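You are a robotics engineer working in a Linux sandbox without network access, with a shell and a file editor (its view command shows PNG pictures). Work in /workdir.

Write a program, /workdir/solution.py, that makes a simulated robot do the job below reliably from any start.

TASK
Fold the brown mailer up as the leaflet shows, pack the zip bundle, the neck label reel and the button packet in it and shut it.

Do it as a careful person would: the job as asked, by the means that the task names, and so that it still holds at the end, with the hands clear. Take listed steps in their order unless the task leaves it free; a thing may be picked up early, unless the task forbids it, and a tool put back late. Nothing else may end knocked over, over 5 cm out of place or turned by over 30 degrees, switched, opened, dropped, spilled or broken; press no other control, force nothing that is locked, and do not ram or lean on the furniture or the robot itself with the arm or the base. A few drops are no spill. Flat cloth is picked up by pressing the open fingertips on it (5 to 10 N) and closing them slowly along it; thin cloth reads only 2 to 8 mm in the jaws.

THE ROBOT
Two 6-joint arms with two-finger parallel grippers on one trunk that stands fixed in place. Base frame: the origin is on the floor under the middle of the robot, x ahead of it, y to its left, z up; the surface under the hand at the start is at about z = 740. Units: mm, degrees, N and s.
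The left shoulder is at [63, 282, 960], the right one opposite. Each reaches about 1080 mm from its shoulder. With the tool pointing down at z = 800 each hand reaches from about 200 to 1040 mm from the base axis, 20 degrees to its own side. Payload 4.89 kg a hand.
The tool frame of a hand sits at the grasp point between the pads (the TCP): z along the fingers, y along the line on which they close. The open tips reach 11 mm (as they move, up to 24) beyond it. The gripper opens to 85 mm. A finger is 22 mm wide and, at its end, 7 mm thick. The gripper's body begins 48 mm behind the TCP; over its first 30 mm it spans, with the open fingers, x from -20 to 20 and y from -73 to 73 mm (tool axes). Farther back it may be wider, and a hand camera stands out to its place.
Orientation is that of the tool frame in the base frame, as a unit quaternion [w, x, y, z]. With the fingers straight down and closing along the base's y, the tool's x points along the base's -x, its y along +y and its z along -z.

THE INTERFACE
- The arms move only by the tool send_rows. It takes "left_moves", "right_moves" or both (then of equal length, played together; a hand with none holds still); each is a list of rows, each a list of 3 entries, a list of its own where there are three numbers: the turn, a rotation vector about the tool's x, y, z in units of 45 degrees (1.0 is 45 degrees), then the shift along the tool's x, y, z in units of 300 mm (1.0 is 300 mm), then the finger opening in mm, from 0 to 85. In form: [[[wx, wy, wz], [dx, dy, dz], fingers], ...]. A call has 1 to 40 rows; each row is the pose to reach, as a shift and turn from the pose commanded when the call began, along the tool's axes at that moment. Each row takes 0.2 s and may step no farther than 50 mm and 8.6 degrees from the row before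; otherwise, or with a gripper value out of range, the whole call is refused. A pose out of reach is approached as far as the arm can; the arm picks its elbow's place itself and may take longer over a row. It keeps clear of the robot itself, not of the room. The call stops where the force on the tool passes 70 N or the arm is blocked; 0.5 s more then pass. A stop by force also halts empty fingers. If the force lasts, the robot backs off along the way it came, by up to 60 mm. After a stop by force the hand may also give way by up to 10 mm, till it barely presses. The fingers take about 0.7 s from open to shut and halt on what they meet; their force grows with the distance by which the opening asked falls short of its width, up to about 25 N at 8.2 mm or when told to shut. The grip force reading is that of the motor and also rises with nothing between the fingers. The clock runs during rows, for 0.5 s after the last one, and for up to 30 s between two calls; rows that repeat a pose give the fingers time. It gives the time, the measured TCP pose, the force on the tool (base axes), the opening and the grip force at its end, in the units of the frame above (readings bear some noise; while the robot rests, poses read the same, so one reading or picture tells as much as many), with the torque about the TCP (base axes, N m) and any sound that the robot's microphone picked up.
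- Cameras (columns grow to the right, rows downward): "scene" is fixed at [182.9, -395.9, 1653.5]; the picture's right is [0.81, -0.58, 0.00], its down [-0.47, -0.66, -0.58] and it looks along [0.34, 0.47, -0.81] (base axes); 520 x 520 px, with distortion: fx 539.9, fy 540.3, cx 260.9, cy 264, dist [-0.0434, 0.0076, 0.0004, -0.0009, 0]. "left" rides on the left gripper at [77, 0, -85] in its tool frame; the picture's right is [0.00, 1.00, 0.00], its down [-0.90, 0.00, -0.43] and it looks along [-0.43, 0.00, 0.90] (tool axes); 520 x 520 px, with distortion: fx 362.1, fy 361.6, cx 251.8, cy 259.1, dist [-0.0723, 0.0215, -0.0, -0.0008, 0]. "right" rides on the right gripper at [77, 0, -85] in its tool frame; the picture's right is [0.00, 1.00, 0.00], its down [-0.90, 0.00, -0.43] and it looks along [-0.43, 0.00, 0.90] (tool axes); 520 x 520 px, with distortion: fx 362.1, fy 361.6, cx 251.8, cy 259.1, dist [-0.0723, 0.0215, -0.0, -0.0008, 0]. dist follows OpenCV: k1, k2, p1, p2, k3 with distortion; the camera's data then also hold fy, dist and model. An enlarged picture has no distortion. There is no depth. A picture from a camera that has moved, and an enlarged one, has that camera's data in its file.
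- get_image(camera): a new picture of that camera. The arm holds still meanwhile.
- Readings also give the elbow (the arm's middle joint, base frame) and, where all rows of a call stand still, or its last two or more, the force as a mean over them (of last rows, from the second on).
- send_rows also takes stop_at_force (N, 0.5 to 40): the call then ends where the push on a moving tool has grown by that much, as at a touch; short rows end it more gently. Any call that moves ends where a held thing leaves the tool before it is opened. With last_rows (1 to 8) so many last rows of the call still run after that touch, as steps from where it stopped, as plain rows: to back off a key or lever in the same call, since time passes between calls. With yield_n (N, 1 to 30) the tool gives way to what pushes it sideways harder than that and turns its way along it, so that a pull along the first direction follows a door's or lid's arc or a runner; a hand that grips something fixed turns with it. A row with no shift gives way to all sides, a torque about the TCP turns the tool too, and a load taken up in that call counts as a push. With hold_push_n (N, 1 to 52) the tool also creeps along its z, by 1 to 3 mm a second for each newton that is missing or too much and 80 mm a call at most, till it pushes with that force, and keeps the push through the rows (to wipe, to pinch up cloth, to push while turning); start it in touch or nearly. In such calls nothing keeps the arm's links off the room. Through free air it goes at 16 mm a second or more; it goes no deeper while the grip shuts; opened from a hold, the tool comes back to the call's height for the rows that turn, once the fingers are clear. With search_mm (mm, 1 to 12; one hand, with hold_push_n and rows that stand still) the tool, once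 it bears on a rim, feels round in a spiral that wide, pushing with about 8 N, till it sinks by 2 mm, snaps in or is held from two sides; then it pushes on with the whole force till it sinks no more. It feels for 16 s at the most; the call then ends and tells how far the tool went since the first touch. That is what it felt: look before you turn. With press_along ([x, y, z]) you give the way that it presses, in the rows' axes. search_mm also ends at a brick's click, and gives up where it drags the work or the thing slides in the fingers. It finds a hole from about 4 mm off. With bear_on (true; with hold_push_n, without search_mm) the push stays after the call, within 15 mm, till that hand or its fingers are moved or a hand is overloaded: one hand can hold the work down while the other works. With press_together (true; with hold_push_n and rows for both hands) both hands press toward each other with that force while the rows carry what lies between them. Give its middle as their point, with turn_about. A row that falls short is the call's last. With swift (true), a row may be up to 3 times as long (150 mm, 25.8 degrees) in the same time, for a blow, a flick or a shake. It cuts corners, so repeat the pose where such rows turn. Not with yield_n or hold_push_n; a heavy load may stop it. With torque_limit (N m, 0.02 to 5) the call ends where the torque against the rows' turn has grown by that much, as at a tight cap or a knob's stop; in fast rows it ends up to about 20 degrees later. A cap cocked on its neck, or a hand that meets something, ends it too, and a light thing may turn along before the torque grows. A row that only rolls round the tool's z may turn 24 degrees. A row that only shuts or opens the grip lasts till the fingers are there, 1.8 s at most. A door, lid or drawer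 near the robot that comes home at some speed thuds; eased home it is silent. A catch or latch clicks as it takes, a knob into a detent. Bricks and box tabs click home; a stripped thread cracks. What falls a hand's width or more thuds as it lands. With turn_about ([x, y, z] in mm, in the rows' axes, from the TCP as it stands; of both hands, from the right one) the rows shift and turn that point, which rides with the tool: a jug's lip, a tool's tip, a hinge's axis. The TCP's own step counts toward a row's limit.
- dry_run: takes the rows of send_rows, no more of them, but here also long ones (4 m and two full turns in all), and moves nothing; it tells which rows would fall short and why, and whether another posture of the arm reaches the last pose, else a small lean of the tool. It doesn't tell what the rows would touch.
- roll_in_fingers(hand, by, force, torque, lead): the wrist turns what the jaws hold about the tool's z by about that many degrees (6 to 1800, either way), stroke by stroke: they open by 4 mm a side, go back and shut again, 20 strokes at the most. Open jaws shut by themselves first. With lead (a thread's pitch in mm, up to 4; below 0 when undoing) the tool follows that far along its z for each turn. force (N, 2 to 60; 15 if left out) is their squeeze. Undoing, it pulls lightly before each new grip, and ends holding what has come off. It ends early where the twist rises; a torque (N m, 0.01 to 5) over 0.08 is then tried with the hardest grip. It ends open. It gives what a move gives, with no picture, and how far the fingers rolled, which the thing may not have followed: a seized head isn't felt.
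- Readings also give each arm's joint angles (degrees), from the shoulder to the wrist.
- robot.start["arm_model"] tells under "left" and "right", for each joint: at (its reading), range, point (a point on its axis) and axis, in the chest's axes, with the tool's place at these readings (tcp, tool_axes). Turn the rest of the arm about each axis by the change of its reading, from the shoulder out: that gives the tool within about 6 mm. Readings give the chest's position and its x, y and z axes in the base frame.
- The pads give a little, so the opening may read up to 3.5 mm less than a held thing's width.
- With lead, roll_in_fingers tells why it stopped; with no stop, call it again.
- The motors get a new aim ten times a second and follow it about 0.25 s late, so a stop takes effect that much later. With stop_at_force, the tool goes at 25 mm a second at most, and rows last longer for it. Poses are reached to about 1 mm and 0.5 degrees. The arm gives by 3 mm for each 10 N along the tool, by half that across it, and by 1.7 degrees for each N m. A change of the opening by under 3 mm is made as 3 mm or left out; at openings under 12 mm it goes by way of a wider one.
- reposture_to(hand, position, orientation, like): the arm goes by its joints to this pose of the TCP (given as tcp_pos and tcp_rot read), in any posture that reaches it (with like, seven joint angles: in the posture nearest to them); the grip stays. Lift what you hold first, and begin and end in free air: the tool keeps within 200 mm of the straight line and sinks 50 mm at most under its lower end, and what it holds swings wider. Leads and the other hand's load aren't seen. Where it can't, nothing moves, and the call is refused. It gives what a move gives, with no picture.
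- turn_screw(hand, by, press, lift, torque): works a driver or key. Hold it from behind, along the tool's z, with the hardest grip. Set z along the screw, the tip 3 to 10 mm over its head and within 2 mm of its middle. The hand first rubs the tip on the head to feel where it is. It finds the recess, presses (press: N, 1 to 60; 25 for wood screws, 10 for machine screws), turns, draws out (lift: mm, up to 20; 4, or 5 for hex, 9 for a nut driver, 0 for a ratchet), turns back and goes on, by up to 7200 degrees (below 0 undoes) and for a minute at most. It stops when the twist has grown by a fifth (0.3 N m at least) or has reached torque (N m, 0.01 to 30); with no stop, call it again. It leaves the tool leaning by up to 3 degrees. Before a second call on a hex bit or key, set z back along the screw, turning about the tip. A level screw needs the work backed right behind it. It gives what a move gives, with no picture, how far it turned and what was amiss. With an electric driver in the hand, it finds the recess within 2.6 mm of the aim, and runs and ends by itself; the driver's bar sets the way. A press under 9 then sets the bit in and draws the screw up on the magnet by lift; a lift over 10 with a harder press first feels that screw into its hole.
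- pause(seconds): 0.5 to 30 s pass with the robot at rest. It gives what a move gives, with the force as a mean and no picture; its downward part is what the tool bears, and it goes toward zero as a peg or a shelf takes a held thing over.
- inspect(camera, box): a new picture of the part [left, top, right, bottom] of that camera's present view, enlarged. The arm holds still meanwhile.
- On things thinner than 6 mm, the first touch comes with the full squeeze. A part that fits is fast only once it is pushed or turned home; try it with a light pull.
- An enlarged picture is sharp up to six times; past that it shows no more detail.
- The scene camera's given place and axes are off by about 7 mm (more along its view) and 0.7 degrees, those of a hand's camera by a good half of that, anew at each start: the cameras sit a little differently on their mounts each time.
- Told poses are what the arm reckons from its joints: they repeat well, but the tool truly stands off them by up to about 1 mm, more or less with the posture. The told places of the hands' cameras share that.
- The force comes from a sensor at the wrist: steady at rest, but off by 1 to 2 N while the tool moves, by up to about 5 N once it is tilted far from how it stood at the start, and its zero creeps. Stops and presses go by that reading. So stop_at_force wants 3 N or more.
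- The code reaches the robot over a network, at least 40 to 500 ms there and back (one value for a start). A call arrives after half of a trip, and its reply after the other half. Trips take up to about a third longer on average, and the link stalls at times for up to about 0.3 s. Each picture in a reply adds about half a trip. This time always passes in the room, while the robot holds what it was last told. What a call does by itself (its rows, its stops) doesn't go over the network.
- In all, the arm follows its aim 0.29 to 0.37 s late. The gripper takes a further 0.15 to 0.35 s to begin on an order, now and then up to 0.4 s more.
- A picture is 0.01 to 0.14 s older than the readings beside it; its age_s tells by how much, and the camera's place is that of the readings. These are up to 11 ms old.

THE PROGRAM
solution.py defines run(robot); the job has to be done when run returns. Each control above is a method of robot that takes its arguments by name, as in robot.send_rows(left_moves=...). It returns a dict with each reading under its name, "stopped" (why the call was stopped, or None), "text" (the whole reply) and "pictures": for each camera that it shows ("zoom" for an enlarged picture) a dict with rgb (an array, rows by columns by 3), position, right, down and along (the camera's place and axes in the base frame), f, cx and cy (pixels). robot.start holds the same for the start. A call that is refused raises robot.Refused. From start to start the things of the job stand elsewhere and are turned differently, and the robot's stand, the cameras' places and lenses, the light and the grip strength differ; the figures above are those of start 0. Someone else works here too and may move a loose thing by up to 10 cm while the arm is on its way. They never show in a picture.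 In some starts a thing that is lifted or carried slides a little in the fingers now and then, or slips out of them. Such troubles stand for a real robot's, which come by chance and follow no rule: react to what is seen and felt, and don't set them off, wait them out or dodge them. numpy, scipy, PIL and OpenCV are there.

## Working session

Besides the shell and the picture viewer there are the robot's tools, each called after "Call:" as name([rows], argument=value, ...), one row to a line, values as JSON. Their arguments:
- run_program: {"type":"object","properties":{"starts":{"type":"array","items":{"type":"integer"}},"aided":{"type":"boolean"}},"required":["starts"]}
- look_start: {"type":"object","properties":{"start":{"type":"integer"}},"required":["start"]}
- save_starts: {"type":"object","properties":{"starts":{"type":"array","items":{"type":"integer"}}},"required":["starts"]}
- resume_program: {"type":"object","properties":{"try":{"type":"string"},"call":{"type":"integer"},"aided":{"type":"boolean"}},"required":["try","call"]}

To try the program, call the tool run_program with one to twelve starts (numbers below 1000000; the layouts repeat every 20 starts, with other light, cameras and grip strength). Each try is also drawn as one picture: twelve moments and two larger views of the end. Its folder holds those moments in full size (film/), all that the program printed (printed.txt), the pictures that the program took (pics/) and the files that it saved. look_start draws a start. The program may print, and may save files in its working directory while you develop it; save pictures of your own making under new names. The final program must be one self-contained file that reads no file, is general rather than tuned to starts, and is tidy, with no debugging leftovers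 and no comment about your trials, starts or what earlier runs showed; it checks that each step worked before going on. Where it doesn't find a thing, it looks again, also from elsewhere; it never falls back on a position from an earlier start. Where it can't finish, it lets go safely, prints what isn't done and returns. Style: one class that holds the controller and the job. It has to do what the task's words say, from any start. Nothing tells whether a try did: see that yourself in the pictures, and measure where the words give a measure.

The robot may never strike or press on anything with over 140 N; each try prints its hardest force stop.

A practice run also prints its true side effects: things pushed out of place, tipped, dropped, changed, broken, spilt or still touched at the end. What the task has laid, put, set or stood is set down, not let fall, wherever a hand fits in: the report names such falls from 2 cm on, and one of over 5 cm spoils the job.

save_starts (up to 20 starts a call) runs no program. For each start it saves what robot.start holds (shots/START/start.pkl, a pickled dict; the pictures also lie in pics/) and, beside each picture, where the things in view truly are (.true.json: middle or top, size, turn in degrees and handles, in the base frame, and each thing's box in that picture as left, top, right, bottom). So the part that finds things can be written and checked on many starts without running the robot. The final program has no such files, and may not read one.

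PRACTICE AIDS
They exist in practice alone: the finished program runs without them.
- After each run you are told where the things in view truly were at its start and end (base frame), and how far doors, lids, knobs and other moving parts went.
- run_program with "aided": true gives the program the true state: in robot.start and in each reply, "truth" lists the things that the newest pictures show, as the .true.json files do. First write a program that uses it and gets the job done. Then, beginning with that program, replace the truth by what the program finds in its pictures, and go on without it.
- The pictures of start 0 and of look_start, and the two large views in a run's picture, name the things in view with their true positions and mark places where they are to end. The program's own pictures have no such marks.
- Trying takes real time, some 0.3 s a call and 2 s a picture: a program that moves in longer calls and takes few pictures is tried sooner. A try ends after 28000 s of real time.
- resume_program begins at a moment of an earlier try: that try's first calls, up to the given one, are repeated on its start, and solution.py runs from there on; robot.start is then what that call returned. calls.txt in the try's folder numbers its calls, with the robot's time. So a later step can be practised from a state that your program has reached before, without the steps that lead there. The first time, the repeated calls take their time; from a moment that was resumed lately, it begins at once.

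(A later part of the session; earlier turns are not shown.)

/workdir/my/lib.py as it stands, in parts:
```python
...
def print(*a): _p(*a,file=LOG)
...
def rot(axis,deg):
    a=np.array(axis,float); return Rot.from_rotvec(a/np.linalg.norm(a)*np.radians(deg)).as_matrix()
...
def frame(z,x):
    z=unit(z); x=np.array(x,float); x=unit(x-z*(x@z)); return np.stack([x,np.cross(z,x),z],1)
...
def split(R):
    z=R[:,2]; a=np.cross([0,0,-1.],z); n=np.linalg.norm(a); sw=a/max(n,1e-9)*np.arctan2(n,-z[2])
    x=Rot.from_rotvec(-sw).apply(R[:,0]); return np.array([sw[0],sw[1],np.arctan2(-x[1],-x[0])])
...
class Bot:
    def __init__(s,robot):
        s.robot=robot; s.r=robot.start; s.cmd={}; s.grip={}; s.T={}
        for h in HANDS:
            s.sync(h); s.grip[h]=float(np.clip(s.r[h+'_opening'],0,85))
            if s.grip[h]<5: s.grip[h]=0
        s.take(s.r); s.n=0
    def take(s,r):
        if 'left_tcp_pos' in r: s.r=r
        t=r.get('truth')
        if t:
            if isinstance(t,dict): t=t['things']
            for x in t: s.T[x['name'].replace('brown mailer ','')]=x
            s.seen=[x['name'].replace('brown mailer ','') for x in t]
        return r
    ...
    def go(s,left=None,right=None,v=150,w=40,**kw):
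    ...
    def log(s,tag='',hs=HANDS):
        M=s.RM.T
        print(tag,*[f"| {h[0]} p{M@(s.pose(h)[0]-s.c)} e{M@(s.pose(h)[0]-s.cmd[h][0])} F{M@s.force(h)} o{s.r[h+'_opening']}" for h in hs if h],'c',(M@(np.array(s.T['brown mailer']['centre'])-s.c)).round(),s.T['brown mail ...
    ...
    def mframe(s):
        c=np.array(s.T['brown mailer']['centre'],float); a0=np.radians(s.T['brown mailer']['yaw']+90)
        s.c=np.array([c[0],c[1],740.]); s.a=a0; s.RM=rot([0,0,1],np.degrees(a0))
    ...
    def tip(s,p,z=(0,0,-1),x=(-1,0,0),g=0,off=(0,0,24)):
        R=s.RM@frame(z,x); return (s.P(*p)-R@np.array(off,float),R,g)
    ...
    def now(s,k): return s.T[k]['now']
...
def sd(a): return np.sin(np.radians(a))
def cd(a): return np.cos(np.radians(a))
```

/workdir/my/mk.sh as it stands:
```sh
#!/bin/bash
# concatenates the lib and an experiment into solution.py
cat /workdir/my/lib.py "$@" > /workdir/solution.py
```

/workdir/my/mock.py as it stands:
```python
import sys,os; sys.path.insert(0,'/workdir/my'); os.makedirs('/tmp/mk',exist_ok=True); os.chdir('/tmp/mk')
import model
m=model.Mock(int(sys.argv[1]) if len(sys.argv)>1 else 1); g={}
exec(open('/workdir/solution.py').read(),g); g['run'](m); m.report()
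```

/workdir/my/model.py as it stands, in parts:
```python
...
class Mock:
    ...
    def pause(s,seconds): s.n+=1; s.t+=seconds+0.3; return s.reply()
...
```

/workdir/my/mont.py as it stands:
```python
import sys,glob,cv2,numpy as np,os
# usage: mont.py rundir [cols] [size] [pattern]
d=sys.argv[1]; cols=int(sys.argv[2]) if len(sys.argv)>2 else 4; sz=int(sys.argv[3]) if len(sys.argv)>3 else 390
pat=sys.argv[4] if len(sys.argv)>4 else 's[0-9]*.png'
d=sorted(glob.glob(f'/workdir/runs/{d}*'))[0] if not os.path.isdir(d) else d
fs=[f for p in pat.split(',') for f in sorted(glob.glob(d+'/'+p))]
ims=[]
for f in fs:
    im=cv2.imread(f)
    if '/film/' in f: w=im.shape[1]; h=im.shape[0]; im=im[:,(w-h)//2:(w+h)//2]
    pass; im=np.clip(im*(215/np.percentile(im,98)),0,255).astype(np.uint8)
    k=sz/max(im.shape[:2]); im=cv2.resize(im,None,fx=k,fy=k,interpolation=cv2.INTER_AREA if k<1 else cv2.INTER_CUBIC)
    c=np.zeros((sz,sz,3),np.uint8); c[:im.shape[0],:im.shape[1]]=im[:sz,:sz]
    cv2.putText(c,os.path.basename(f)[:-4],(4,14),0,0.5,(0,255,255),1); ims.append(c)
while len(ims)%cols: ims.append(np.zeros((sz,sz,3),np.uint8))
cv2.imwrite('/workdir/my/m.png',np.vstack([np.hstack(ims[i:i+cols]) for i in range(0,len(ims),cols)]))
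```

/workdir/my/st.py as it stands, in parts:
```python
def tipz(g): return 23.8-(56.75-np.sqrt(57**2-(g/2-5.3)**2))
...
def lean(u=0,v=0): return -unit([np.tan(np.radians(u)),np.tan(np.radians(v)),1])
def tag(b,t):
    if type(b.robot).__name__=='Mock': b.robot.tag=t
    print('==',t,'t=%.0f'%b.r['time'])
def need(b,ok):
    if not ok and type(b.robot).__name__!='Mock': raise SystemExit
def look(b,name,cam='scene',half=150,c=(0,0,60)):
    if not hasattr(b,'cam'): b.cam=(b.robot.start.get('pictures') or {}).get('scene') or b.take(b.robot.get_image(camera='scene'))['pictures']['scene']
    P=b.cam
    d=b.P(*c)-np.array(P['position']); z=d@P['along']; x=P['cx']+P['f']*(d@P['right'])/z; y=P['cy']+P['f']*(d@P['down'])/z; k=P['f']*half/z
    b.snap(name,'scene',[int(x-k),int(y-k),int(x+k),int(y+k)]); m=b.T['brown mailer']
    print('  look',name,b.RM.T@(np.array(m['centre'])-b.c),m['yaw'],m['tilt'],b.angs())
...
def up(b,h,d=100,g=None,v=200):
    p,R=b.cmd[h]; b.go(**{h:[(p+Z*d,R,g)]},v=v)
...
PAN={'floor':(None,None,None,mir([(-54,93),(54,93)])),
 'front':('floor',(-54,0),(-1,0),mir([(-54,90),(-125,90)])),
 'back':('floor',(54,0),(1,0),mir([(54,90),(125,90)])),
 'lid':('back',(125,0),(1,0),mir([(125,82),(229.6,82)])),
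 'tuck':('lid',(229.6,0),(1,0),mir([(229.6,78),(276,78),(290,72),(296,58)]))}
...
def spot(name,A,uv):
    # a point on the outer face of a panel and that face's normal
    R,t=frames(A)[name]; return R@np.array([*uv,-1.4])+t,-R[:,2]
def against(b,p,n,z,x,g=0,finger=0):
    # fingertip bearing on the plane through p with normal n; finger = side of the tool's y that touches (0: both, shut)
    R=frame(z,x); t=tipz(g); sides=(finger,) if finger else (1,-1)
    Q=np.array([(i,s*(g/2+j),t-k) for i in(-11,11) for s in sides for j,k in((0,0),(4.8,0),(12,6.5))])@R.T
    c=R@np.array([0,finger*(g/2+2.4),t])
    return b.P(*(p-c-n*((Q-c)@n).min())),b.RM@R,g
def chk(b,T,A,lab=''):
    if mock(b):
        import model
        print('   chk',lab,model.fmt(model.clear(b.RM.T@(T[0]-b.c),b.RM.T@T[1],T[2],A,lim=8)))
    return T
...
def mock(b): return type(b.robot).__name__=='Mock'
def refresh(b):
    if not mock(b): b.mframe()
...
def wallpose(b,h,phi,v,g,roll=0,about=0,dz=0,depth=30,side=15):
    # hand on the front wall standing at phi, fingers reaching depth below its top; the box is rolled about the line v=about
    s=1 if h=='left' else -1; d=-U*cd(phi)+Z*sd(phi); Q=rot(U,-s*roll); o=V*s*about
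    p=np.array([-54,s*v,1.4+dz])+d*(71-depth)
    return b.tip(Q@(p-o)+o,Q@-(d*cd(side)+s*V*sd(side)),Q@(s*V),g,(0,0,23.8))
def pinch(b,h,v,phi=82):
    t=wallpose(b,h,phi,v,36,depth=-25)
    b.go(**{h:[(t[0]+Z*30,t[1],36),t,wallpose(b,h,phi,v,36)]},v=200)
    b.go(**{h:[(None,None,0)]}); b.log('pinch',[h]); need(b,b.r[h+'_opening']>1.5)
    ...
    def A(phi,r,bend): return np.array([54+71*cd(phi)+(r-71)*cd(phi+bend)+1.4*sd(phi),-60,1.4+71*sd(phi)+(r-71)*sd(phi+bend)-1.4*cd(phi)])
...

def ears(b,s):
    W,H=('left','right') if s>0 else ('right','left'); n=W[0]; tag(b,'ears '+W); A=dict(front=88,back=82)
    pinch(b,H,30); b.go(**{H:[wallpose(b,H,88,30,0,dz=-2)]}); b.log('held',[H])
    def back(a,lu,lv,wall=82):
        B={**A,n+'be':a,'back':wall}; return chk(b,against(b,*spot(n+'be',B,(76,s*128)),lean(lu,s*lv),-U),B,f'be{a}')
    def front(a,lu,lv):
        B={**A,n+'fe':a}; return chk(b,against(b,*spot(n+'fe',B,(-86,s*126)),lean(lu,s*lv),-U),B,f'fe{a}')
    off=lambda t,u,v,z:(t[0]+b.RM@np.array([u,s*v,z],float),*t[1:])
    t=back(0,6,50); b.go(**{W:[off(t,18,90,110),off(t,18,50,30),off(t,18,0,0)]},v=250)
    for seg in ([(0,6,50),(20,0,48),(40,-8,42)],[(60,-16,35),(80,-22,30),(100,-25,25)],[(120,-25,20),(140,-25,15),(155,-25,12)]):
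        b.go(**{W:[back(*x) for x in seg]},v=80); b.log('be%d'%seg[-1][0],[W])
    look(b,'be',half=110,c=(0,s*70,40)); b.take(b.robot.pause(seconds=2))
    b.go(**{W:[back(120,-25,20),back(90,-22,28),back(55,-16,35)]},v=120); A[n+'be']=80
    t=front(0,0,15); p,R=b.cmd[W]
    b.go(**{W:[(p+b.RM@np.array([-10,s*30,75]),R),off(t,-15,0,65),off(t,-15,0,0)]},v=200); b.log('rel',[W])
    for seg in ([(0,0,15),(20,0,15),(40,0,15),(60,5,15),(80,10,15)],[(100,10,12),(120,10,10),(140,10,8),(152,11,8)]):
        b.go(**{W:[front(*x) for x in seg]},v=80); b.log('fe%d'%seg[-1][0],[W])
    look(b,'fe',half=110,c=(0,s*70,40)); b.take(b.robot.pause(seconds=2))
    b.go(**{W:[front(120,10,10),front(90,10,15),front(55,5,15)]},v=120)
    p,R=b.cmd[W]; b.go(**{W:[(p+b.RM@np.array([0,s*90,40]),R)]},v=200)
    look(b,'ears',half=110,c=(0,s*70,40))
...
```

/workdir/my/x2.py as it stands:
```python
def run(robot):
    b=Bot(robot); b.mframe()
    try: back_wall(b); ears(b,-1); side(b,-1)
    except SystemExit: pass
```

```bash
cd /workdir/my; python3 - <<'E'
import re
s=open('lib.py').read()
s=s.replace("        t=r.get('truth')\n","        for l in (r.get('text') or '').split('\\n'):\n            if any(w in l.lower() for w in ('click','thud','sound','heard')): print('   SOUND',l[:160])\n        t=r.get('truth')\n")
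open('lib.py','w').write(s)
s=open('st.py').read()
i=s.index('def ears(b,s):')
s=s[:i]+'''
def squeeze(b,s,name,A,a,uv,yaw,gmax=85,slant=66):
    # one finger turns an ear or a wing, the other comes to lie behind the panel that it hangs on
    B={**A,name:a}; z=np.array([sd(yaw)*sd(slant),-s*cd(yaw)*sd(slant),-cd(slant)]); R=frame(z,Z); f=int(np.sign(-R[0,1]))
    p,n=spot(name,B,uv); corner=spot(PAN[name][0],B,(uv[0],PAN[name][1][1]+s*1.4))[0]; g=20
    for _ in range(4):
        T=against(b,p,n,z,Z,g,f); q=b.RM.T@(T[0]-b.c); g=float(np.clip(g/2+(corner-q)@(-f*R[:,1])+0.5,0,gmax))
    return chk(b,against(b,p,n,z,Z,g,f),B,f'{name}{a} g{g:.0f}')
def hold_front(b,H,phi=83):
    pinch(b,H,30,phi); b.go(**{H:[wallpose(b,H,88,30,0,dz=-2)]}); b.log('held',[H])
def ears(b,s):
    W,H=('left','right') if s>0 else ('right','left'); n=W[0]; tag(b,'ears '+W); A=dict(front=88,back=90)
    def back(a,yaw,gmax=85,r=40,wall=90): return squeeze(b,s,n+'be',{**A,'back':wall},a,(80,s*(90+r)),yaw,gmax)
    def front(a,lu,lv):
        B={**A,n+'fe':a}; return chk(b,against(b,*spot(n+'fe',B,(-86,s*126)),lean(lu,s*lv),-U),B,f'fe{a}')
    off=lambda t,u,v,z:(t[0]+b.RM@np.array([u,s*v,z],float),*t[1:])
    t=back(0,0,0,36,75); b.go(**{W:[off(t,14,70,110),off(t,14,45,10),off(t,14,0,0)]},v=250)
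    for seg in ([(0,0,0,36),(20,0,0,36),(40,0,25,38)],[(60,3,45),(80,6,55),(100,10)],[(115,12),(130,14),(148,16,85,42)]):
        b.go(**{W:[back(*x) for x in seg]},v=70); b.log('be%d'%seg[-1][0],[W])
    look(b,'be',half=110,c=(0,s*70,40)); b.take(b.robot.pause(seconds=2))
    b.go(**{W:[back(120,12),back(95,10),back(70,5,55),off(back(70,5,55),0,50,10)]},v=100); A[n+'be']=80; b.log('rel',[W])
    t=front(0,0,15); p,R=b.cmd[W]
    b.go(**{W:[(p+b.RM@np.array([-50,s*20,75]),R,0),off(t,-15,20,65),off(t,-15,0,0)]},v=200)
    for seg in ([(0,0,15),(20,0,15),(40,0,15),(60,5,15),(80,10,15)],[(100,10,12),(120,10,10),(140,10,8),(152,11,8)]):
        b.go(**{W:[front(*x) for x in seg]},v=80); b.log('fe%d'%seg[-1][0],[W])
    b.take(b.robot.pause(seconds=2))
    b.go(**{W:[front(120,10,10),front(90,10,15),front(55,5,15)]},v=120)
    p,R=b.cmd[W]; b.go(**{W:[(p+b.RM@np.array([0,s*90,40]),R)]},v=200)
    look(b,'ears',half=110,c=(0,s*70,40))
def side(b,s):
    W,H=('left','right') if s>0 else ('right','left'); n=W[0]; tag(b,'side '+W); A={'front':88,'back':90,n+'fe':90,n+'be':90}
    inner=-s; u0=-12
    def edge(phi,psi):
        B={**A,n+'o':phi,n+'t':psi/2}; p,_=spot(n+'i',B,(u0,s*240)); T=b.tip(p,lean(0,s*45),-U,0,(0,inner*12,23.8-22))
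        T[0][2]=max(T[0][2],740+6+17); return chk(b,T,B,f'edge{phi}')
    def face(phi,psi,l,g,rho=40):
        B={**A,n+'o':phi,n+'t':psi/2}; p,nn=spot(n+'i',B,(u0,s*(171.2+rho)))
        if g is None:
            g=30
            for _ in range(4):
                T=against(b,p,nn,lean(0,s*l),-U,g,inner); q=b.RM.T@(T[0]+T[1]@np.array([0,-inner*g/2,tipz(g)])-b.c); g+=(94.7+0.5-s*q[1])/cd(l)
        return chk(b,against(b,p,nn,lean(0,s*l),-U,g,inner),B,f'face{phi} {psi} g{g:.0f}')
    t=edge(0,0); t=(t[0]-b.RM@V*s*12,*t[1:]); out=b.RM@V*s*50
    b.go(**{H:[wallpose(b,H,88,30,0,roll=9,about=150)],W:[(t[0]+out+Z*60,*t[1:])]},v=200); b.log('lifted')
    b.go(**{W:[(t[0]+out,*t[1:]),t]},v=150)
    b.go(**{H:[wallpose(b,H,88,30,0,dz=-2)]},v=60,w=15); b.log('lowered')
    b.go(**{W:[edge(a,12) for a in (12,20,30,40)]},v=100); b.log('40',[W])
    b.go(**{W:[face(50,14,45,0),face(65,14,40,15),face(80,14,30,35),face(90,14,25,50)]},v=100); b.log('90',[W])
    b.go(**{W:[face(90,a,25,52) for a in (30,50,70)]+[face(90,90,22,None,36)]},v=60); b.log('roll90',[W])
    for x in ((105,16,36),(120,10,38),(135,5,41),(150,0,45),(165,0,48)):
        b.go(**{W:[face(90,x[0],x[1],None,x[2])]},v=40); b.log('roll%d'%x[0],[W])
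    b.go(**{W:[b.tip((u0,s*89.8,25),-Z,-U,0),(None,),(None,),(None,)]}); b.log('shut')
    up(b,W,-8,v=20); b.log('down')
    look(b,'shut',half=110,c=(0,s*70,60))
    b.go(**{W:[(None,None,30)]}); b.log('open'); up(b,W,110)
    b.go(**{H:[(None,None,36)]}); b.go(**{H:[wallpose(b,H,88,30,36,depth=-40)]})
    look(b,'done',half=110,c=(0,s*70,60))
    need(b,mock(b) or b.now(W+' outer wall')>80)
def away(b,h,g=0):
    s=1 if h=='left' else -1; p,R=b.cmd[h]
    b.go(**{h:[(p+Z*max(0,920-p[2]),R),b.tip((-30,s*260,180),-Z,-U,g)]},v=250)
'''
open('st.py','w').write(s)
open('x2.py','w').write('''def run(robot):
    b=Bot(robot); b.mframe()
    if mock(b): b.c=np.array([482,60,740.]); b.RM=np.eye(3)
    try:
        hold_front(b,'left'); ears(b,-1); side(b,-1); away(b,'left'); refresh(b)
        hold_front(b,'right',88); ears(b,1); side(b,1)
    except SystemExit: pass
''')
E
./mk.sh st.py x2.py; python3 mock.py; grep -E "chk|==" /tmp/mk/log.txt | head -52
```

```text
ears right    low      10.8 call 7 right
ears right    gap      34.6 call 14 lplug-grip
side right    gap      28.6 call 27 lplug-grip
ears left     jstep   -20.6 call 48 left
ears left     gap      34.6 call 51 lknu2--grip
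side left     gap      28.6 call 64 lknu2--grip
time 127 calls 74
== ears right t=6
   chk rbe0 g0 rbe:-1fin-
   chk rbe0 g0 rbe:-1fin-
   chk rbe20 g0 rbe:-1fin-
   chk rbe40 g18 rbe:-1fin-
   chk rbe60 g30 rbe:-0pad-
   chk rbe80 g36 rbe:0pad-
   chk rbe100 g40 back:1pad+ rbe:0pad-
   chk rbe115 g40 back:1pad+ rbe:-0pad-
   chk rbe130 g39 back:1pad+ rfe:8knu2- rbe:0pad-
   chk rbe148 g35 back:1pad+ rbe:-0pad-
   chk rbe120 g40 back:1pad+ rbe:0pad-
   chk rbe95 g39 back:4pad+ rbe:-0pad-
   chk rbe70 g33 rbe:0pad-
   chk rbe70 g33 rbe:0pad-
   chk fe0 rfe:-1fin+
   chk fe0 rfe:-1fin+
   chk fe20 rfe:-0fin+
   chk fe40 rfe:-1fin+
   chk fe60 rfe:-1fin+
   chk fe80 rfe:-1fin+ rwing:-1plug
   chk fe100 rfe:-1fin+ rbe:6pad+ rwing:-1plug
   chk fe120 lid:4plug tuck:5cyl rfe:-1fin+ rbe:5fin- rwing:-1plug
   chk fe140 lid:-1plug tuck:6plug rfe:-1fin+ rwing:-1plug
   chk fe152 lid:-1plug tuck:8plug rfe:-0fin+ rwing:-1plug
   chk fe120 lid:4plug tuck:5cyl rfe:-1fin+ rbe:5fin- rwing:-1plug
   chk fe90 rfe:-1fin+ rwing:-1plug
   chk fe55 rfe:-1fin+
== side right t=35
   chk edge0 table:2fin- ri:-0pad-
   chk edge12 ri:-1fin+
   chk edge20 ri:-1fin+
   chk edge30 ri:-1fin+
   chk edge40 ri:-1fin+
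   chk face50 14 g0 ri:-1fin+
   chk face65 14 g15 ri:-1fin+
   chk face80 14 g35 ri:-1fin+
   chk face90 14 g50 ri:-1fin+
   chk face90 30 g52 ri:-0pad+
   chk face90 50 g52 ri:0pad+
   chk face90 70 g52 ro:7pad- rt:7pad- ri:0pad+
   chk face90 90 g44 rfe:4pad- ro:1pad- rt:4pad- ri:0pad+
   chk face90 105 g42 rfe:4pad- rbe:6pad- ro:0pad- rt:5pad- ri:-0pad+
   chk face90 120 g41 rfe:4pad- rbe:6pad- ro:1pad- rt:4pad- ri:0pad+
   chk face90 135 g37 rfe:4pad- rbe:6pad- ro:0pad- rt:3pad- ri:-0pad+
   chk face90 150 g32 rfe:4pad- rbe:6pad- ro:1pad- rt:1pad- ri:0pad+
   chk face90 165 g22 rfe:4pad- rbe:6pad- ro:0pad- rt:4fin2- ri:-0pad+
== ears left t=72
   chk lbe0 g0 lbe:-1fin+
   chk lbe0 g0 lbe:-1fin+
   chk lbe20 g0 lbe:-1fin+
   chk lbe40 g18 lbe:-1fin+
```

```bash
cd /workdir/my; python3 - <<'E'
s=open('st.py').read()
s=s.replace("gmax=85,slant=66):","gmax=85,slant=60):")
s=s.replace("R=frame(z,Z); f=int(np.sign(-R[0,1]))","R=frame(z,Z); f=int(np.sign(-R[0,1]*uv[0]))")
i=s.index("    def front(a,lu,lv):"); j=s.index("    off=lambda t,u,v,z:")
s=s[:i]+"    def front(a,yaw,gmax=85,r=40): return squeeze(b,s,n+'fe',A,a,(-82,s*(90+r)),yaw,gmax)\n"+s[j:]
i=s.index("    t=front(0,0,15); p,R=b.cmd[W]"); j=s.index("    look(b,'ears'")
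s=s[:i]+'''    t=front(0,0,0,36); p,R=b.cmd[W]
    b.go(**{W:[(p+b.RM@np.array([0,s*20,20]),R,0),off(t,-14,35,10),off(t,-14,0,0)]},v=200)
    for seg in ([(0,0,0,36),(20,0,0,36),(40,0,25,38),(60,3,45),(80,6,55),(100,10)],[(115,12),(130,14),(148,16,85,42)]):
        b.go(**{W:[front(*x) for x in seg]},v=70); b.log('fe%d'%seg[-1][0],[W])
    b.take(b.robot.pause(seconds=2))
    b.go(**{W:[front(120,12),front(95,10),front(70,5,55),off(front(70,5,55),0,80,30)]},v=100)
'''+s[j:]
s=s.replace("(80,s*(90+r))","(82,s*(90+r))")
open('st.py','w').write(s)
E
./mk.sh st.py x2.py; python3 mock.py; grep -E "chk|==" /tmp/mk/log.txt | head -30
```

```text
side right    gap      28.6 call 26 lplug-grip
ears left     jstep   -20.1 call 52 left
side left     gap      28.6 call 62 lknu2--grip
time 124 calls 72
== ears right t=6
   chk rbe0 g0 rbe:-1fin-
   chk rbe0 g0 rbe:-1fin-
   chk rbe20 g0 rbe:-1fin-
   chk rbe40 g17 rbe:-1fin-
   chk rbe60 g29 rbe:0pad-
   chk rbe80 g36 rbe:0pad-
   chk rbe100 g40 back:1pad+ rbe:0pad-
   chk rbe115 g40 back:1pad+ rbe:-0pad-
   chk rbe130 g39 back:1pad+ rbe:0pad-
   chk rbe148 g36 back:1pad+ rbe:0pad- rwing:6cam
   chk rbe120 g40 back:1pad+ rbe:-0pad-
   chk rbe95 g39 back:4pad+ rbe:0pad-
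   chk rbe70 g33 rbe:-0pad-
   chk rbe70 g33 rbe:-0pad-
   chk rfe0 g0 rfe:-1fin+
   chk rfe0 g0 rfe:-1fin+
   chk rfe20 g0 rfe:-1fin+
   chk rfe40 g17 rfe:-1fin+
   chk rfe60 g32 rfe:-0pad+
   chk rfe80 g39 front:3pad- rfe:0pad+
   chk rfe100 g39 front:-1pad- rfe:-0pad-
   chk rfe115 g35 front:-1pad- rfe:-1pad-
   chk rfe130 g28 front:-1pad- rfe:-0pad-
   chk rfe148 g15 front:-1fin- rfe:-0pad+
   chk rfe120 g34 front:-1pad- rfe:-0pad-
   chk rfe95 g40 front:-1pad- rfe:0pad+ rbe:8fin+
   chk rfe70 g36 rfe:0pad+
   chk rfe70 g36 rfe:0pad+
== side right t=31
```

```bash
cd /workdir/my; sed -i "s/return squeeze(b,s,n+'fe',A,a,(-82,s\*(90+r)),yaw,gmax)/return squeeze(b,s,n+'fe',A,a,(-82,s*(90+r)),0,gmax)/" st.py; ./mk.sh st.py x2.py; python3 mock.py; grep -E "chk rfe" /tmp/mk/log.txt
```

```text
side right    gap      28.6 call 26 lplug-grip
side left     gap      28.6 call 62 lknu2--grip
time 123 calls 72
   chk rfe0 g0 rfe:-1fin+
   chk rfe0 g0 rfe:-1fin+
   chk rfe20 g0 rfe:-1fin+
   chk rfe40 g17 rfe:-1fin+
   chk rfe60 g30 rfe:0pad+
   chk rfe80 g38 front:7pad- rfe:0pad+
   chk rfe100 g40 front:-0pad- rfe:-0pad- rbe:7fin+
   chk rfe115 g39 front:-0pad- rfe:-0pad-
   chk rfe130 g35 front:-0pad- rfe:-0pad- rbe:5fin2+
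   chk rfe148 g27 front:-0pad- rfe:-0pad- rbe:4link+
   chk rfe120 g38 front:-0pad- rfe:-0pad-
   chk rfe95 g40 front:0pad- rfe:0pad+ rbe:7fin+
   chk rfe70 g34 rfe:0pad+
   chk rfe70 g34 rfe:0pad+
```

Call:
resume_program(try="019_start1", call=46, aided=true)

```text
start 1: the program ran to its end; ended at 204 s after 36 calls; force stops 0; side effects: none; picture: runs/020_start1/film.png
truly, at the start (base frame, mm): brown mailer middle [522.0, 34.0, 741.0], turned -99.0 degrees; zip bundle middle [428.0, 399.0, 748.0], turned 126.0 degrees; brown mailer inside top [526.0, 34.0, 743.0], turned -99.0 degrees; neck label reel middle [400.0, -248.0, 748.0], turned -98.0 degrees; button packet middle [542.0, -274.0, 748.0], turned 82.0 degrees; brown mailer right lid wing middle [681.0, -99.0, 741.0], turned to 0.0 degrees (shut 90.0, open 0.0); brown mailer right back ear middle [592.0, -91.0, 741.0], turned to 0.0 degrees (shut 90.0, open 0.0); brown mailer right inner wall middle [491.0, -169.0, 741.0], turned to 0.0 degrees (shut 90.0, open 0.0); brown mailer right wall top middle [497.0, -132.0, 741.0], turned to 0.0 degrees (shut 90.0, open 0.0); brown mailer right outer wall middle [503.0, -93.0, 741.0], turned to -0.0 degrees (shut 90.0, open 0.0); brown mailer lid middle [698.0, 8.0, 741.0], turned to -0.0 degrees (shut 90.0, open 0.0); brown mailer tuck flap middle [781.0, -5.0, 741.0], turned to -0.0 degrees (shut 90.0, open 0.0); brown mailer back wall middle [611.0, 21.0, 741.0], turned to -0.0 degrees (shut 90.0, open 0.0); brown mailer left inner wall middle [553.0, 238.0, 741.0], turned to 0.0 degrees (shut 90.0, open 0.0); brown mailer left wall top middle [547.0, 200.0, 741.0], turned to 0.0 degrees (shut 90.0, open 0.0); brown mailer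 left back ear middle [626.0, 134.0, 741.0], turned to 0.0 degrees (shut 90.0, open 0.0)
truly, at the end (base frame, mm): brown mailer middle [479.0, 62.0, 741.0], turned -89.0 degrees; zip bundle middle [428.0, 399.0, 748.0], turned 126.0 degrees; brown mailer inside top [483.0, 62.0, 743.0], turned -89.0 degrees; button packet middle [542.0, -274.0, 748.0], turned 82.0 degrees; brown mailer right inner wall middle [481.0, -45.0, 817.0], turned to 70.0 degrees (shut 90.0, open 0.0); brown mailer right lid wing middle [562.0, -45.0, 861.0], turned to 0.0 degrees (shut 90.0, open 0.0); brown mailer right wall top middle [482.0, -77.0, 800.0], turned to 35.8 degrees (shut 90.0, open 0.0); brown mailer front wall middle [421.0, 61.0, 776.0], turned to 83.2 degrees (shut 90.0, open 0.0); brown mailer right front ear middle [446.0, -32.0, 778.0], turned to 82.4 degrees (shut 90.0, open 0.0); brown mailer right outer wall middle [481.0, -54.0, 769.0], turned to 50.5 degrees (shut 90.0, open 0.0); brown mailer lid middle [561.0, 63.0, 862.0], turned to 0.0 degrees (shut 90.0, open 0.0); brown mailer tuck flap middle [579.0, 63.0, 944.0], turned to 0.3 degrees (shut 90.0, open 0.0); brown mailer left lid wing middle [558.0, 171.0, 862.0], turned to 1.3 degrees (shut 90.0, open 0.0); brown mailer back wall middle [541.0, 63.0, 776.0], turned to 77.1 degrees (shut 90.0, open 0.0); brown mailer left outer wall middle [477.0, 191.0, 742.0], turned to 0.5 degrees (shut 90.0, open 0.0); brown mailer left back ear middle [539.0, 177.0, 775.0], turned to -1.0 degrees (shut 90.0, open 0.0)
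truly, parts that move: brown mailer right lid wing turns from 90 (shut) to 0 (open) degrees: 0 at the start, 0 to 0 on the way, 0 at the end; brown mailer right back ear turns from 90 (shut) to 0 (open) degrees: 0 at the start, -4.3 to 144.7 on the way, 83.8 at the end; brown mailer right inner wall turns from 90 (shut) to 0 (open) degrees: 0 at the start, 0 to 121.8 on the way, 70 at the end; brown mailer right wall top turns from 90 (shut) to 0 (open) degrees: 0 at the start, 0 to 69.9 on the way, 35.8 at the end; brown mailer right outer wall turns from 90 (shut) to 0 (open) degrees: -0 at the start, -1 to 90.4 on the way, 50.5 at the end; brown mailer lid turns from 90 (shut) to 0 (open) degrees: -0 at the start, -0 to 12.9 on the way, 0 at the end; brown mailer tuck flap turns from 90 (shut) to 0 (open) degrees: -0 at the start, -0 to 1.8 on the way, 0.3 at the end; brown mailer back wall turns from 90 (shut) to 0 (open) degrees: -0 at the start, -0 to 98.5 on the way, 77.1 at the end
```

```bash
cd /workdir; cut -c1-210 runs/020*/log.txt | sed 's/| l p[^|]*|/|/'; python3 my/mont.py 20 4 390
```

```text
pinch | l p[-61.7  36.   64.6] e[ 0.1 -0.2 -0.3] F[-0.6 -0.5  0.6] o3.0 c [0. 0. 1.] -89.0 b=79 f=83
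held | l p[-56.2  36.   65.2] e[ 0.1 -0.2  1.8] F[-0.7 -0.8  2.9] o3.0 c [0. 0. 1.] -89.0 b=78 f=88
== ears right t=136
be40 | r p[  47.8 -147.7   41.4] e[ 0.6 -2.2  0. ] F[ 0.8 -8.1  0.6] o17.0 c [-2.  0.  3.] -90.0 b=98 f=90 rbe=22
be100 | r p[  32.3 -113.4   39.7] e[ 0.3 -0.8 -0.8] F[-2.3 -5.3  0.2] o40.3 c [-1.  1.  2.] -89.0 b=92 f=88 rbe=96
be148 | r p[ 40.1 -83.6  40.3] e[ 0.3 -1.  -0.4] F[-2.1 -6.2  1.4] o34.4 c [-1.  2.  1.] -88.0 b=88 f=88 rbe=145
  look be [-1.  2.  1.] -88.0 0 b=88 f=88 rbe=145
rel | r p[  35.5 -182.2   50.8] e[-0.4 -0.2 -0.1] F[-2.9 -3.3 -0.2] o34.0 c [-1.  1.  1.] -89.0 b=79 f=88 rbe=84
fe100 | r p[ -37.3 -109.7   42.1] e[-0.5 -0.4  0.2] F[-2.9 -4.8 -0.1] o40.0 c [0. 1. 2.] -89.0 b=78 f=88 rbe=84 rfe=98
fe148 | r p[-43.5 -78.7  42. ] e[-0.  -0.7 -0.1] F[-1.2 -5.  -0.8] o27.4 c [-1.  1.  2.] -89.0 b=77 f=88 rbe=84 rfe=146
  look ears [-1.  1.  2.] -89.0 0 b=76 f=88 rbe=84 rfe=82
== side right t=167
lifted | r p[ -13.  -287.9   83.5] e[-1.  -0.2  0.5] F[-1.5 -2.2 -0.2] o0.0 c [-1.  3. 24.] -89.0 b=76 f=87 lO=2 lT=4 rbe=84 rfe=82
lowered | r p[ -12.5 -238.6   23. ] e[-0.5 -0.9  0. ] F[-2.4 -3.6 -0.5] o0.0 c [-1.  0.  2.] -89.0 b=76 f=88 rbe=84 rfe=82 rI=5 rO=10 rT=6
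40 | r p[ -12.7 -206.5   98. ] e[-0.7 -0.8 -0.1] F[-2.5 -3.5 -1.5] o0.0 c [0. 0. 2.] -89.0 b=76 f=88 rbe=84 rfe=82 rI=8 rO=38 rT=9
90 | r p[ -12.5 -121.4  126.2] e[-0.5 -0.5 -0. ] F[-2.  -2.1  0.4] o50.0 c [-1.  1.  2.] -89.0 b=76 f=88 rbe=90 rfe=90 rI=6 rO=90 rT=7
roll90 | r p[-12.5 -83.4  90.7] e[-0.5 -0.4  0.3] F[-1.5 -1.1  2.2] o44.0 c [-1.  1.  1.] -89.0 b=76 f=88 rbe=92 rfe=89 rI=24 rO=89 rT=62
roll105 | r p[-12.6 -81.6  85.1] e[-0.6 -0.7  0.8] F[-0.8 -1.5  2.3] o41.1 c [-1.  1.  1.] -89.0 b=76 f=88 rbe=92 rfe=89 rI=32 rO=88 rT=70
roll120 | r p[-12.3 -79.4  78.6] e[-0.3 -0.4  1.5] F[-0.8 -1.2  3.5] o41.4 c [-1.  1.  2.] -89.0 b=76 f=88 rbe=93 rfe=89 rI=46 rO=89 rT=70
roll135 | r p[-12.  -78.5  70.1] e[0.  0.  1.3] F[-0.4  0.   2.7] o37.7 c [-1.  1.  1.] -89.0 b=76 f=88 rbe=91 rfe=89 rI=66 rO=89 rT=66
roll150 | r p[-12.6 -79.1  60.5] e[-0.6  0.2  0.6] F[ 0.8 -0.   2.7] o32.6 c [-1.  1.  1.] -89.0 b=76 f=88 rbe=89 rfe=89 rI=87 rO=89 rT=62
roll165 | r p[-12.3 -82.8  53. ] e[-0.3  1.2  1.4] F[0.4 3.6 5.3] o23.3 c [-1.  1.  1.] -89.0 b=76 f=88 rbe=89 rfe=89 rI=106 rO=89 rT=56
shut | r p[-12.7 -90.3  49.6] e[-0.7 -0.5  0.6] F[-0.7  0.7  3.9] o9.2 c [-1.  0.  1.] -89.0 b=76 f=88 rbe=90 rfe=90 rI=122 rO=90 rT=58
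down | r p[-12.7 -90.2  49.6] e[-0.7 -0.4  8.6] F[-5.2 -2.3 23.6] o9.2 c [-1.  0.  1.] -89.0 b=77 f=88 rbe=90 rfe=90 rI=122 rO=90 rT=58
  look shut [-1.  0.  1.] -89.0 0 b=77 f=88 rbe=90 rfe=90 rI=122 rO=90 rT=58
open | r p[-12.8 -90.   50.1] e[-0.8 -0.2  9.1] F[-0.5  2.2  1.1] o30.3 c [-1.  0.  1.] -89.0 b=77 f=88 rbe=90 rfe=90 rI=118 rO=90 rT=47
  look done [-1.  1.  1.] -89.0 0 b=77 f=83 rbe=84 rfe=82 rI=70 rO=50 rT=36Traceback (most recent call last):
  File "/workdir/my/mont.py", line 5, in <module>
    d=sorted(glob.glob(f'/workdir/runs/{d}*'))[0] if not os.path.isdir(d) else d
      ~~~~~~~~~~~~~~~~~~~~~~~~~~~~~~~~~~~~~~~~^^^
IndexError: list index out of range
```

View /workdir/my/m.png

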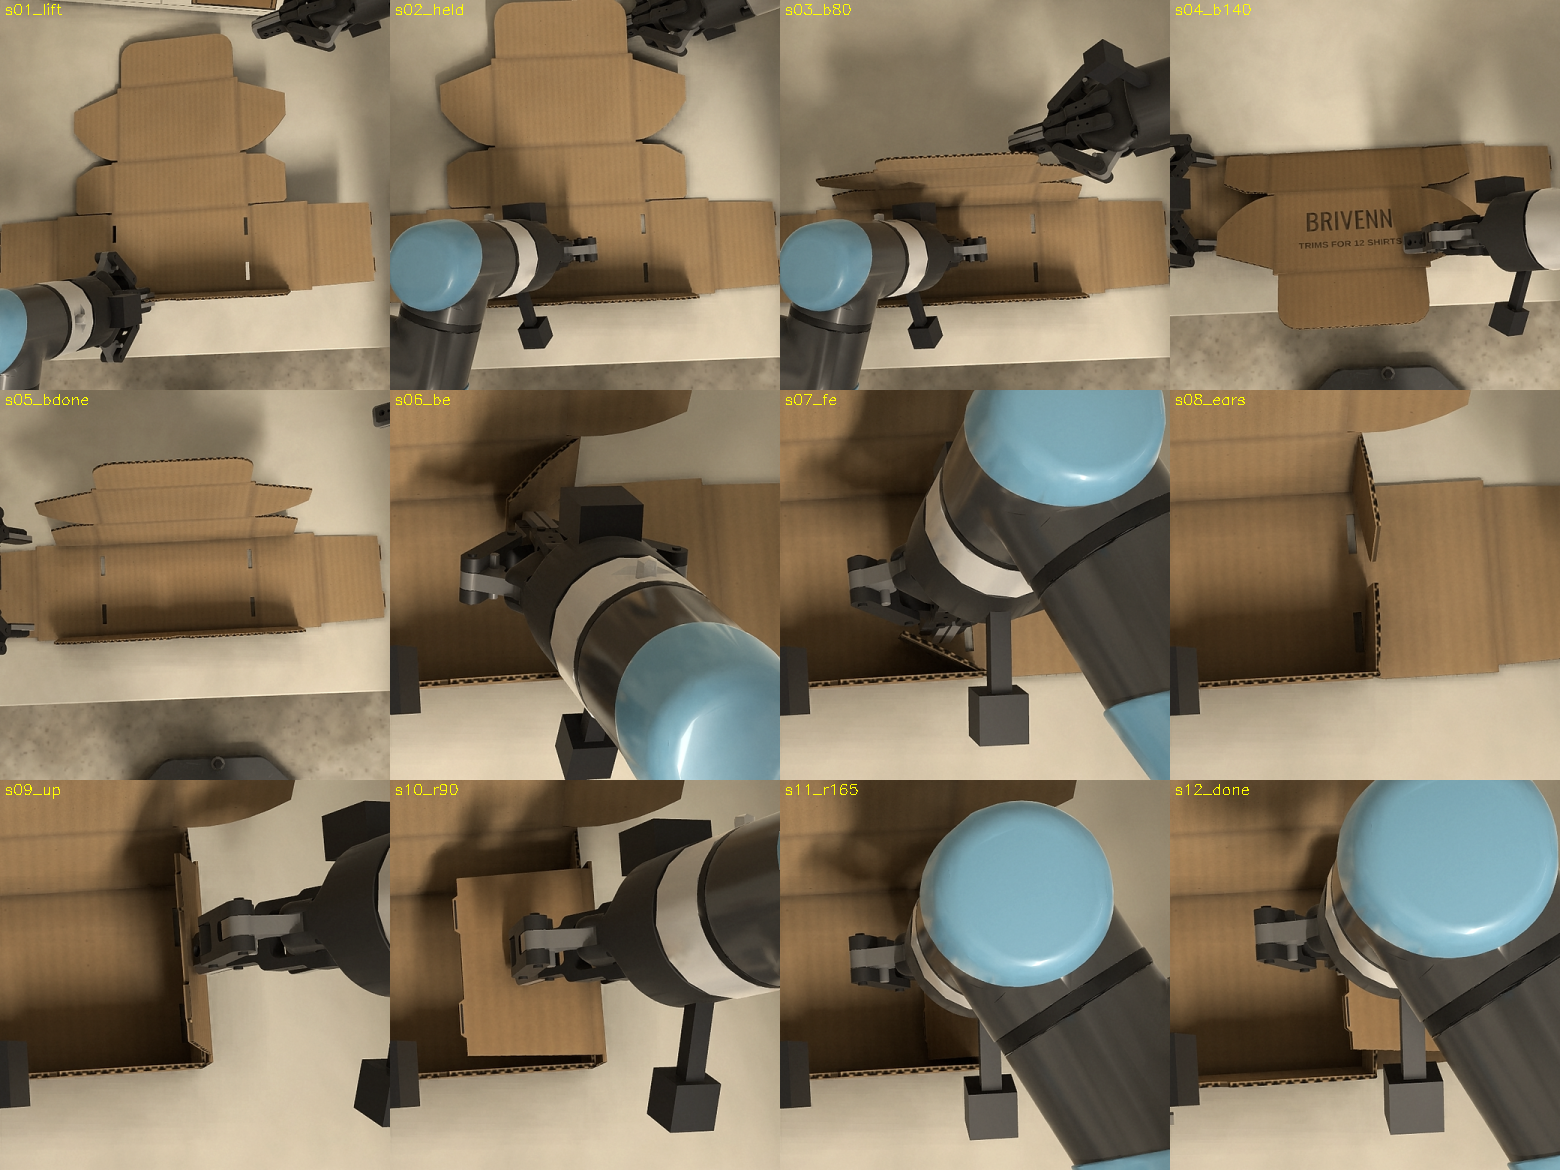

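```bash
cd /workdir/my
python3 - <<'E'
s=open('st.py').read()
s=s.replace("def ears(b,s):",'''def backpose(b,h,phi,g,roll=0,about=0,dz=0,out=0,slant=20):
    s=1 if h=='left' else -1; d=U*cd(phi)+Z*sd(phi); Q=rot(U,-s*roll); o=V*s*about
    z=-s*V*cd(slant)-d*sd(slant); p=np.array([54,s*76,1.4+dz])+d*42-z*out
    T=b.tip(Q@(p-o)+o,Q@z,Q@d,g,(0,0,23.8))
    return T if roll or dz else chk(b,T,dict(front=85,back=phi),'backpose')
def hold_back(b,H,phi=78):
    t=backpose(b,H,phi,40,out=85)
    b.go(**{H:[(t[0]+Z*70,*t[1:]),t,backpose(b,H,phi,40)]},v=200)
    b.go(**{H:[(None,None,0)]}); b.log('pinch',[H]); need(b,b.r[H+'_opening']>1.5)
    b.go(**{H:[backpose(b,H,91,0,dz=-2)]}); b.log('held',[H])
def ears(b,s):''')
s=s.replace("def side(b,s):","def side(b,s,rear=False):")
s=s.replace("b.go(**{H:[wallpose(b,H,88,30,0,roll=9,about=150)],","b.go(**{H:[backpose(b,H,80,0,roll=7,about=150,dz=8) if rear else wallpose(b,H,90,30,0,roll=9,about=150)],")
s=s.replace("b.go(**{H:[wallpose(b,H,88,30,0,dz=-2)]},v=60,w=15); b.log('lowered')","b.go(**{H:[backpose(b,H,91,0,dz=-2) if rear else wallpose(b,H,90,30,0,dz=-2)]},v=60,w=15); b.log('lowered')")
i=s.index("    b.go(**{W:[b.tip((u0,s*89.8,25)"); j=s.index("def away(")
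s=s[:i]+'''    for g,z in ((14,22),(9,20),(0,20),(14,20),(11,10),(0,10)):
        b.go(**{W:[b.tip((u0,s*(95.2-max(g,10)/2),z),-Z,-U,g),(None,),(None,)]},v=40); b.log('shut%d'%g)
        if b.clicks: break
    b.clicks=0
    b.go(**{W:[(None,None,30)]}); b.log('open',[W]); up(b,W,110)
    need(b,mock(b) or b.now(W+' outer wall')>80)
    b.go(**{H:[(None,None,38)]}); b.go(**{H:[backpose(b,H,88,38,out=90) if rear else wallpose(b,H,88,30,36,depth=-40)]})
    look(b,'done',half=110,c=(0,s*70,60))
'''+s[j:]
s=s.replace("b.log('40',[W])","b.log('40'); print('  tilt',b.T['brown mailer']['tilt'])")
s=s.replace("pinch(b,H,30,phi); b.go(**{H:[wallpose(b,H,88,30,0,dz=-2)]})","pinch(b,H,30,phi); b.go(**{H:[wallpose(b,H,90,30,0,dz=-2)]})")
s=s.replace("A=dict(front=88,back=90)","A=dict(front=90,back=90)").replace("t=front(0,0,0,36); p,R=b.cmd[W]","A['front']=82; t=front(0,0,0,36); A['front']=90; p,R=b.cmd[W]")
open('st.py','w').write(s)
s=open('lib.py').read()
s=s.replace("print('   SOUND',l[:160])","print('   SOUND',l[:160]); s.clicks+='click' in l").replace("s.robot=robot;","s.clicks=0; s.robot=robot;")
open('lib.py','w').write(s)
open('x2.py','w').write('''def run(robot):
    b=Bot(robot); b.mframe()
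    if mock(b): b.c=np.array([482,60,740.]); b.RM=np.eye(3)
    try:
        hold_back(b,'left'); ears(b,-1); side(b,-1,True); refresh(b)
        hold_front(b,'right',88); ears(b,1); side(b,1)
    except SystemExit: pass
''')
E
./mk.sh st.py x2.py; python3 mock.py; grep -E "chk backp" /tmp/mk/log.txt
```

```text
side left     gap      25.9 call 64 lknu2--grip
time 131 calls 77
   chk backpose 
   chk backpose lwing:6cam
   chk backpose 
```

Call:
resume_program(try="019_start1", call=46, aided=true)

```text
start 1: the program ran to its end; ended at 139 s after 2 calls; force stops 0; side effects: none; picture: runs/021_start1/film.png
truly, at the start (base frame, mm): brown mailer middle [522.0, 34.0, 741.0], turned -99.0 degrees; zip bundle middle [428.0, 399.0, 748.0], turned 126.0 degrees; brown mailer inside top [526.0, 34.0, 743.0], turned -99.0 degrees; neck label reel middle [400.0, -248.0, 748.0], turned -98.0 degrees; button packet middle [542.0, -274.0, 748.0], turned 82.0 degrees; brown mailer right lid wing middle [681.0, -99.0, 741.0], turned to 0.0 degrees (shut 90.0, open 0.0); brown mailer right back ear middle [592.0, -91.0, 741.0], turned to 0.0 degrees (shut 90.0, open 0.0); brown mailer right inner wall middle [491.0, -169.0, 741.0], turned to 0.0 degrees (shut 90.0, open 0.0); brown mailer right wall top middle [497.0, -132.0, 741.0], turned to 0.0 degrees (shut 90.0, open 0.0); brown mailer right outer wall middle [503.0, -93.0, 741.0], turned to -0.0 degrees (shut 90.0, open 0.0); brown mailer lid middle [698.0, 8.0, 741.0], turned to -0.0 degrees (shut 90.0, open 0.0); brown mailer tuck flap middle [781.0, -5.0, 741.0], turned to -0.0 degrees (shut 90.0, open 0.0); brown mailer back wall middle [611.0, 21.0, 741.0], turned to -0.0 degrees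 (shut 90.0, open 0.0); brown mailer left inner wall middle [553.0, 238.0, 741.0], turned to 0.0 degrees (shut 90.0, open 0.0); brown mailer left wall top middle [547.0, 200.0, 741.0], turned to 0.0 degrees (shut 90.0, open 0.0); brown mailer left back ear middle [626.0, 134.0, 741.0], turned to 0.0 degrees (shut 90.0, open 0.0)
truly, at the end (base frame, mm): brown mailer middle [481.0, 59.0, 741.0], turned -90.0 degrees; zip bundle middle [428.0, 399.0, 748.0], turned 126.0 degrees; brown mailer inside top [485.0, 60.0, 743.0], turned -90.0 degrees; neck label reel middle [400.0, -248.0, 748.0], turned -98.0 degrees; button packet middle [542.0, -274.0, 748.0], turned 82.0 degrees; brown mailer left lid wing middle [559.0, 168.0, 862.0], turned to 1.1 degrees (shut 90.0, open 0.0); brown mailer left back ear middle [542.0, 174.0, 775.0], turned to -1.1 degrees (shut 90.0, open 0.0); brown mailer left wall top middle [480.0, 227.0, 742.0], turned to -0.0 degrees (shut 90.0, open 0.0); brown mailer right lid wing middle [560.0, -49.0, 862.0], turned to 0.0 degrees (shut 90.0, open 0.0); brown mailer left outer wall middle [481.0, 189.0, 742.0], turned to 0.0 degrees (shut 90.0, open 0.0); brown mailer left inner wall middle [480.0, 266.0, 742.0], turned to 1.2 degrees (shut 90.0, open 0.0); brown mailer left front ear middle [422.0, 173.0, 775.0], turned to -0.7 degrees (shut 90.0, open 0.0); brown mailer lid middle [560.0, 60.0, 862.0], turned to 1.2 degrees (shut 90.0, open 0.0); brown mailer tuck flap middle [576.0, 60.0, 945.0], turned to 0.3 degrees (shut 90.0, open 0.0); brown mailer back wall middle [542.0, 60.0, 776.0], turned to 77.6 degrees (shut 90.0, open 0.0); brown mailer right back ear middle [543.0, -54.0, 775.0], turned to -1.1 degrees (shut 90.0, open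 0.0)
truly, parts that move: brown mailer right lid wing turns from 90 (shut) to 0 (open) degrees: 0 at the start, 0 to 0 on the way, 0 at the end; brown mailer right back ear turns from 90 (shut) to 0 (open) degrees: 0 at the start, -1.1 to 0 on the way, -1.1 at the end; brown mailer right inner wall turns from 90 (shut) to 0 (open) degrees: 0 at the start, 0 to 0 on the way, 0 at the end; brown mailer right wall top turns from 90 (shut) to 0 (open) degrees: 0 at the start, 0 to 0 on the way, 0 at the end; brown mailer right outer wall turns from 90 (shut) to 0 (open) degrees: -0 at the start, -0 to -0 on the way, -0 at the end; brown mailer lid turns from 90 (shut) to 0 (open) degrees: -0 at the start, -0 to 1.3 on the way, 1.2 at the end; brown mailer tuck flap turns from 90 (shut) to 0 (open) degrees: -0 at the start, -0 to 0.3 on the way, 0.3 at the end; brown mailer back wall turns from 90 (shut) to 0 (open) degrees: -0 at the start, -0 to 79.2 on the way, 77.6 at the end
```

```bash
cd /workdir; cut -c1-230 runs/021*/log.txt
```

```text
STOP stopped in row 22 (left hand): the arm was blocked (forearm on something outside); the commanded pose is now the measured one
pinch | l p[ 53.2 159.2 144.7] e[  2.  -15.2   2.1] F[-3.5 -0.7 -0.1] o0.0 c [ 1. -2.  1.] -90.0 b=78
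```

```bash
cd /workdir; ls runs/021*/film; python3 - <<'E'
import cv2,glob,numpy as np
f=sorted(glob.glob('/workdir/runs/021*/film/*'))
ims=[cv2.resize(cv2.imread(x),(520,520)) for x in f[-2:]]+[cv2.imread('/workdir/shots/1/pics/000_scene.png')[:520,:520]]
cv2.imwrite('/workdir/my/m.png',np.hstack(ims))
E
```

```text
00_130s.png
01_130s.png
02_130s.png
03_139s.png
04_139s.png
05_139s.png
06_139s.png
07_139s.png
08_139s.png
09_139s.png
10_139s.png
11_139s.png
```

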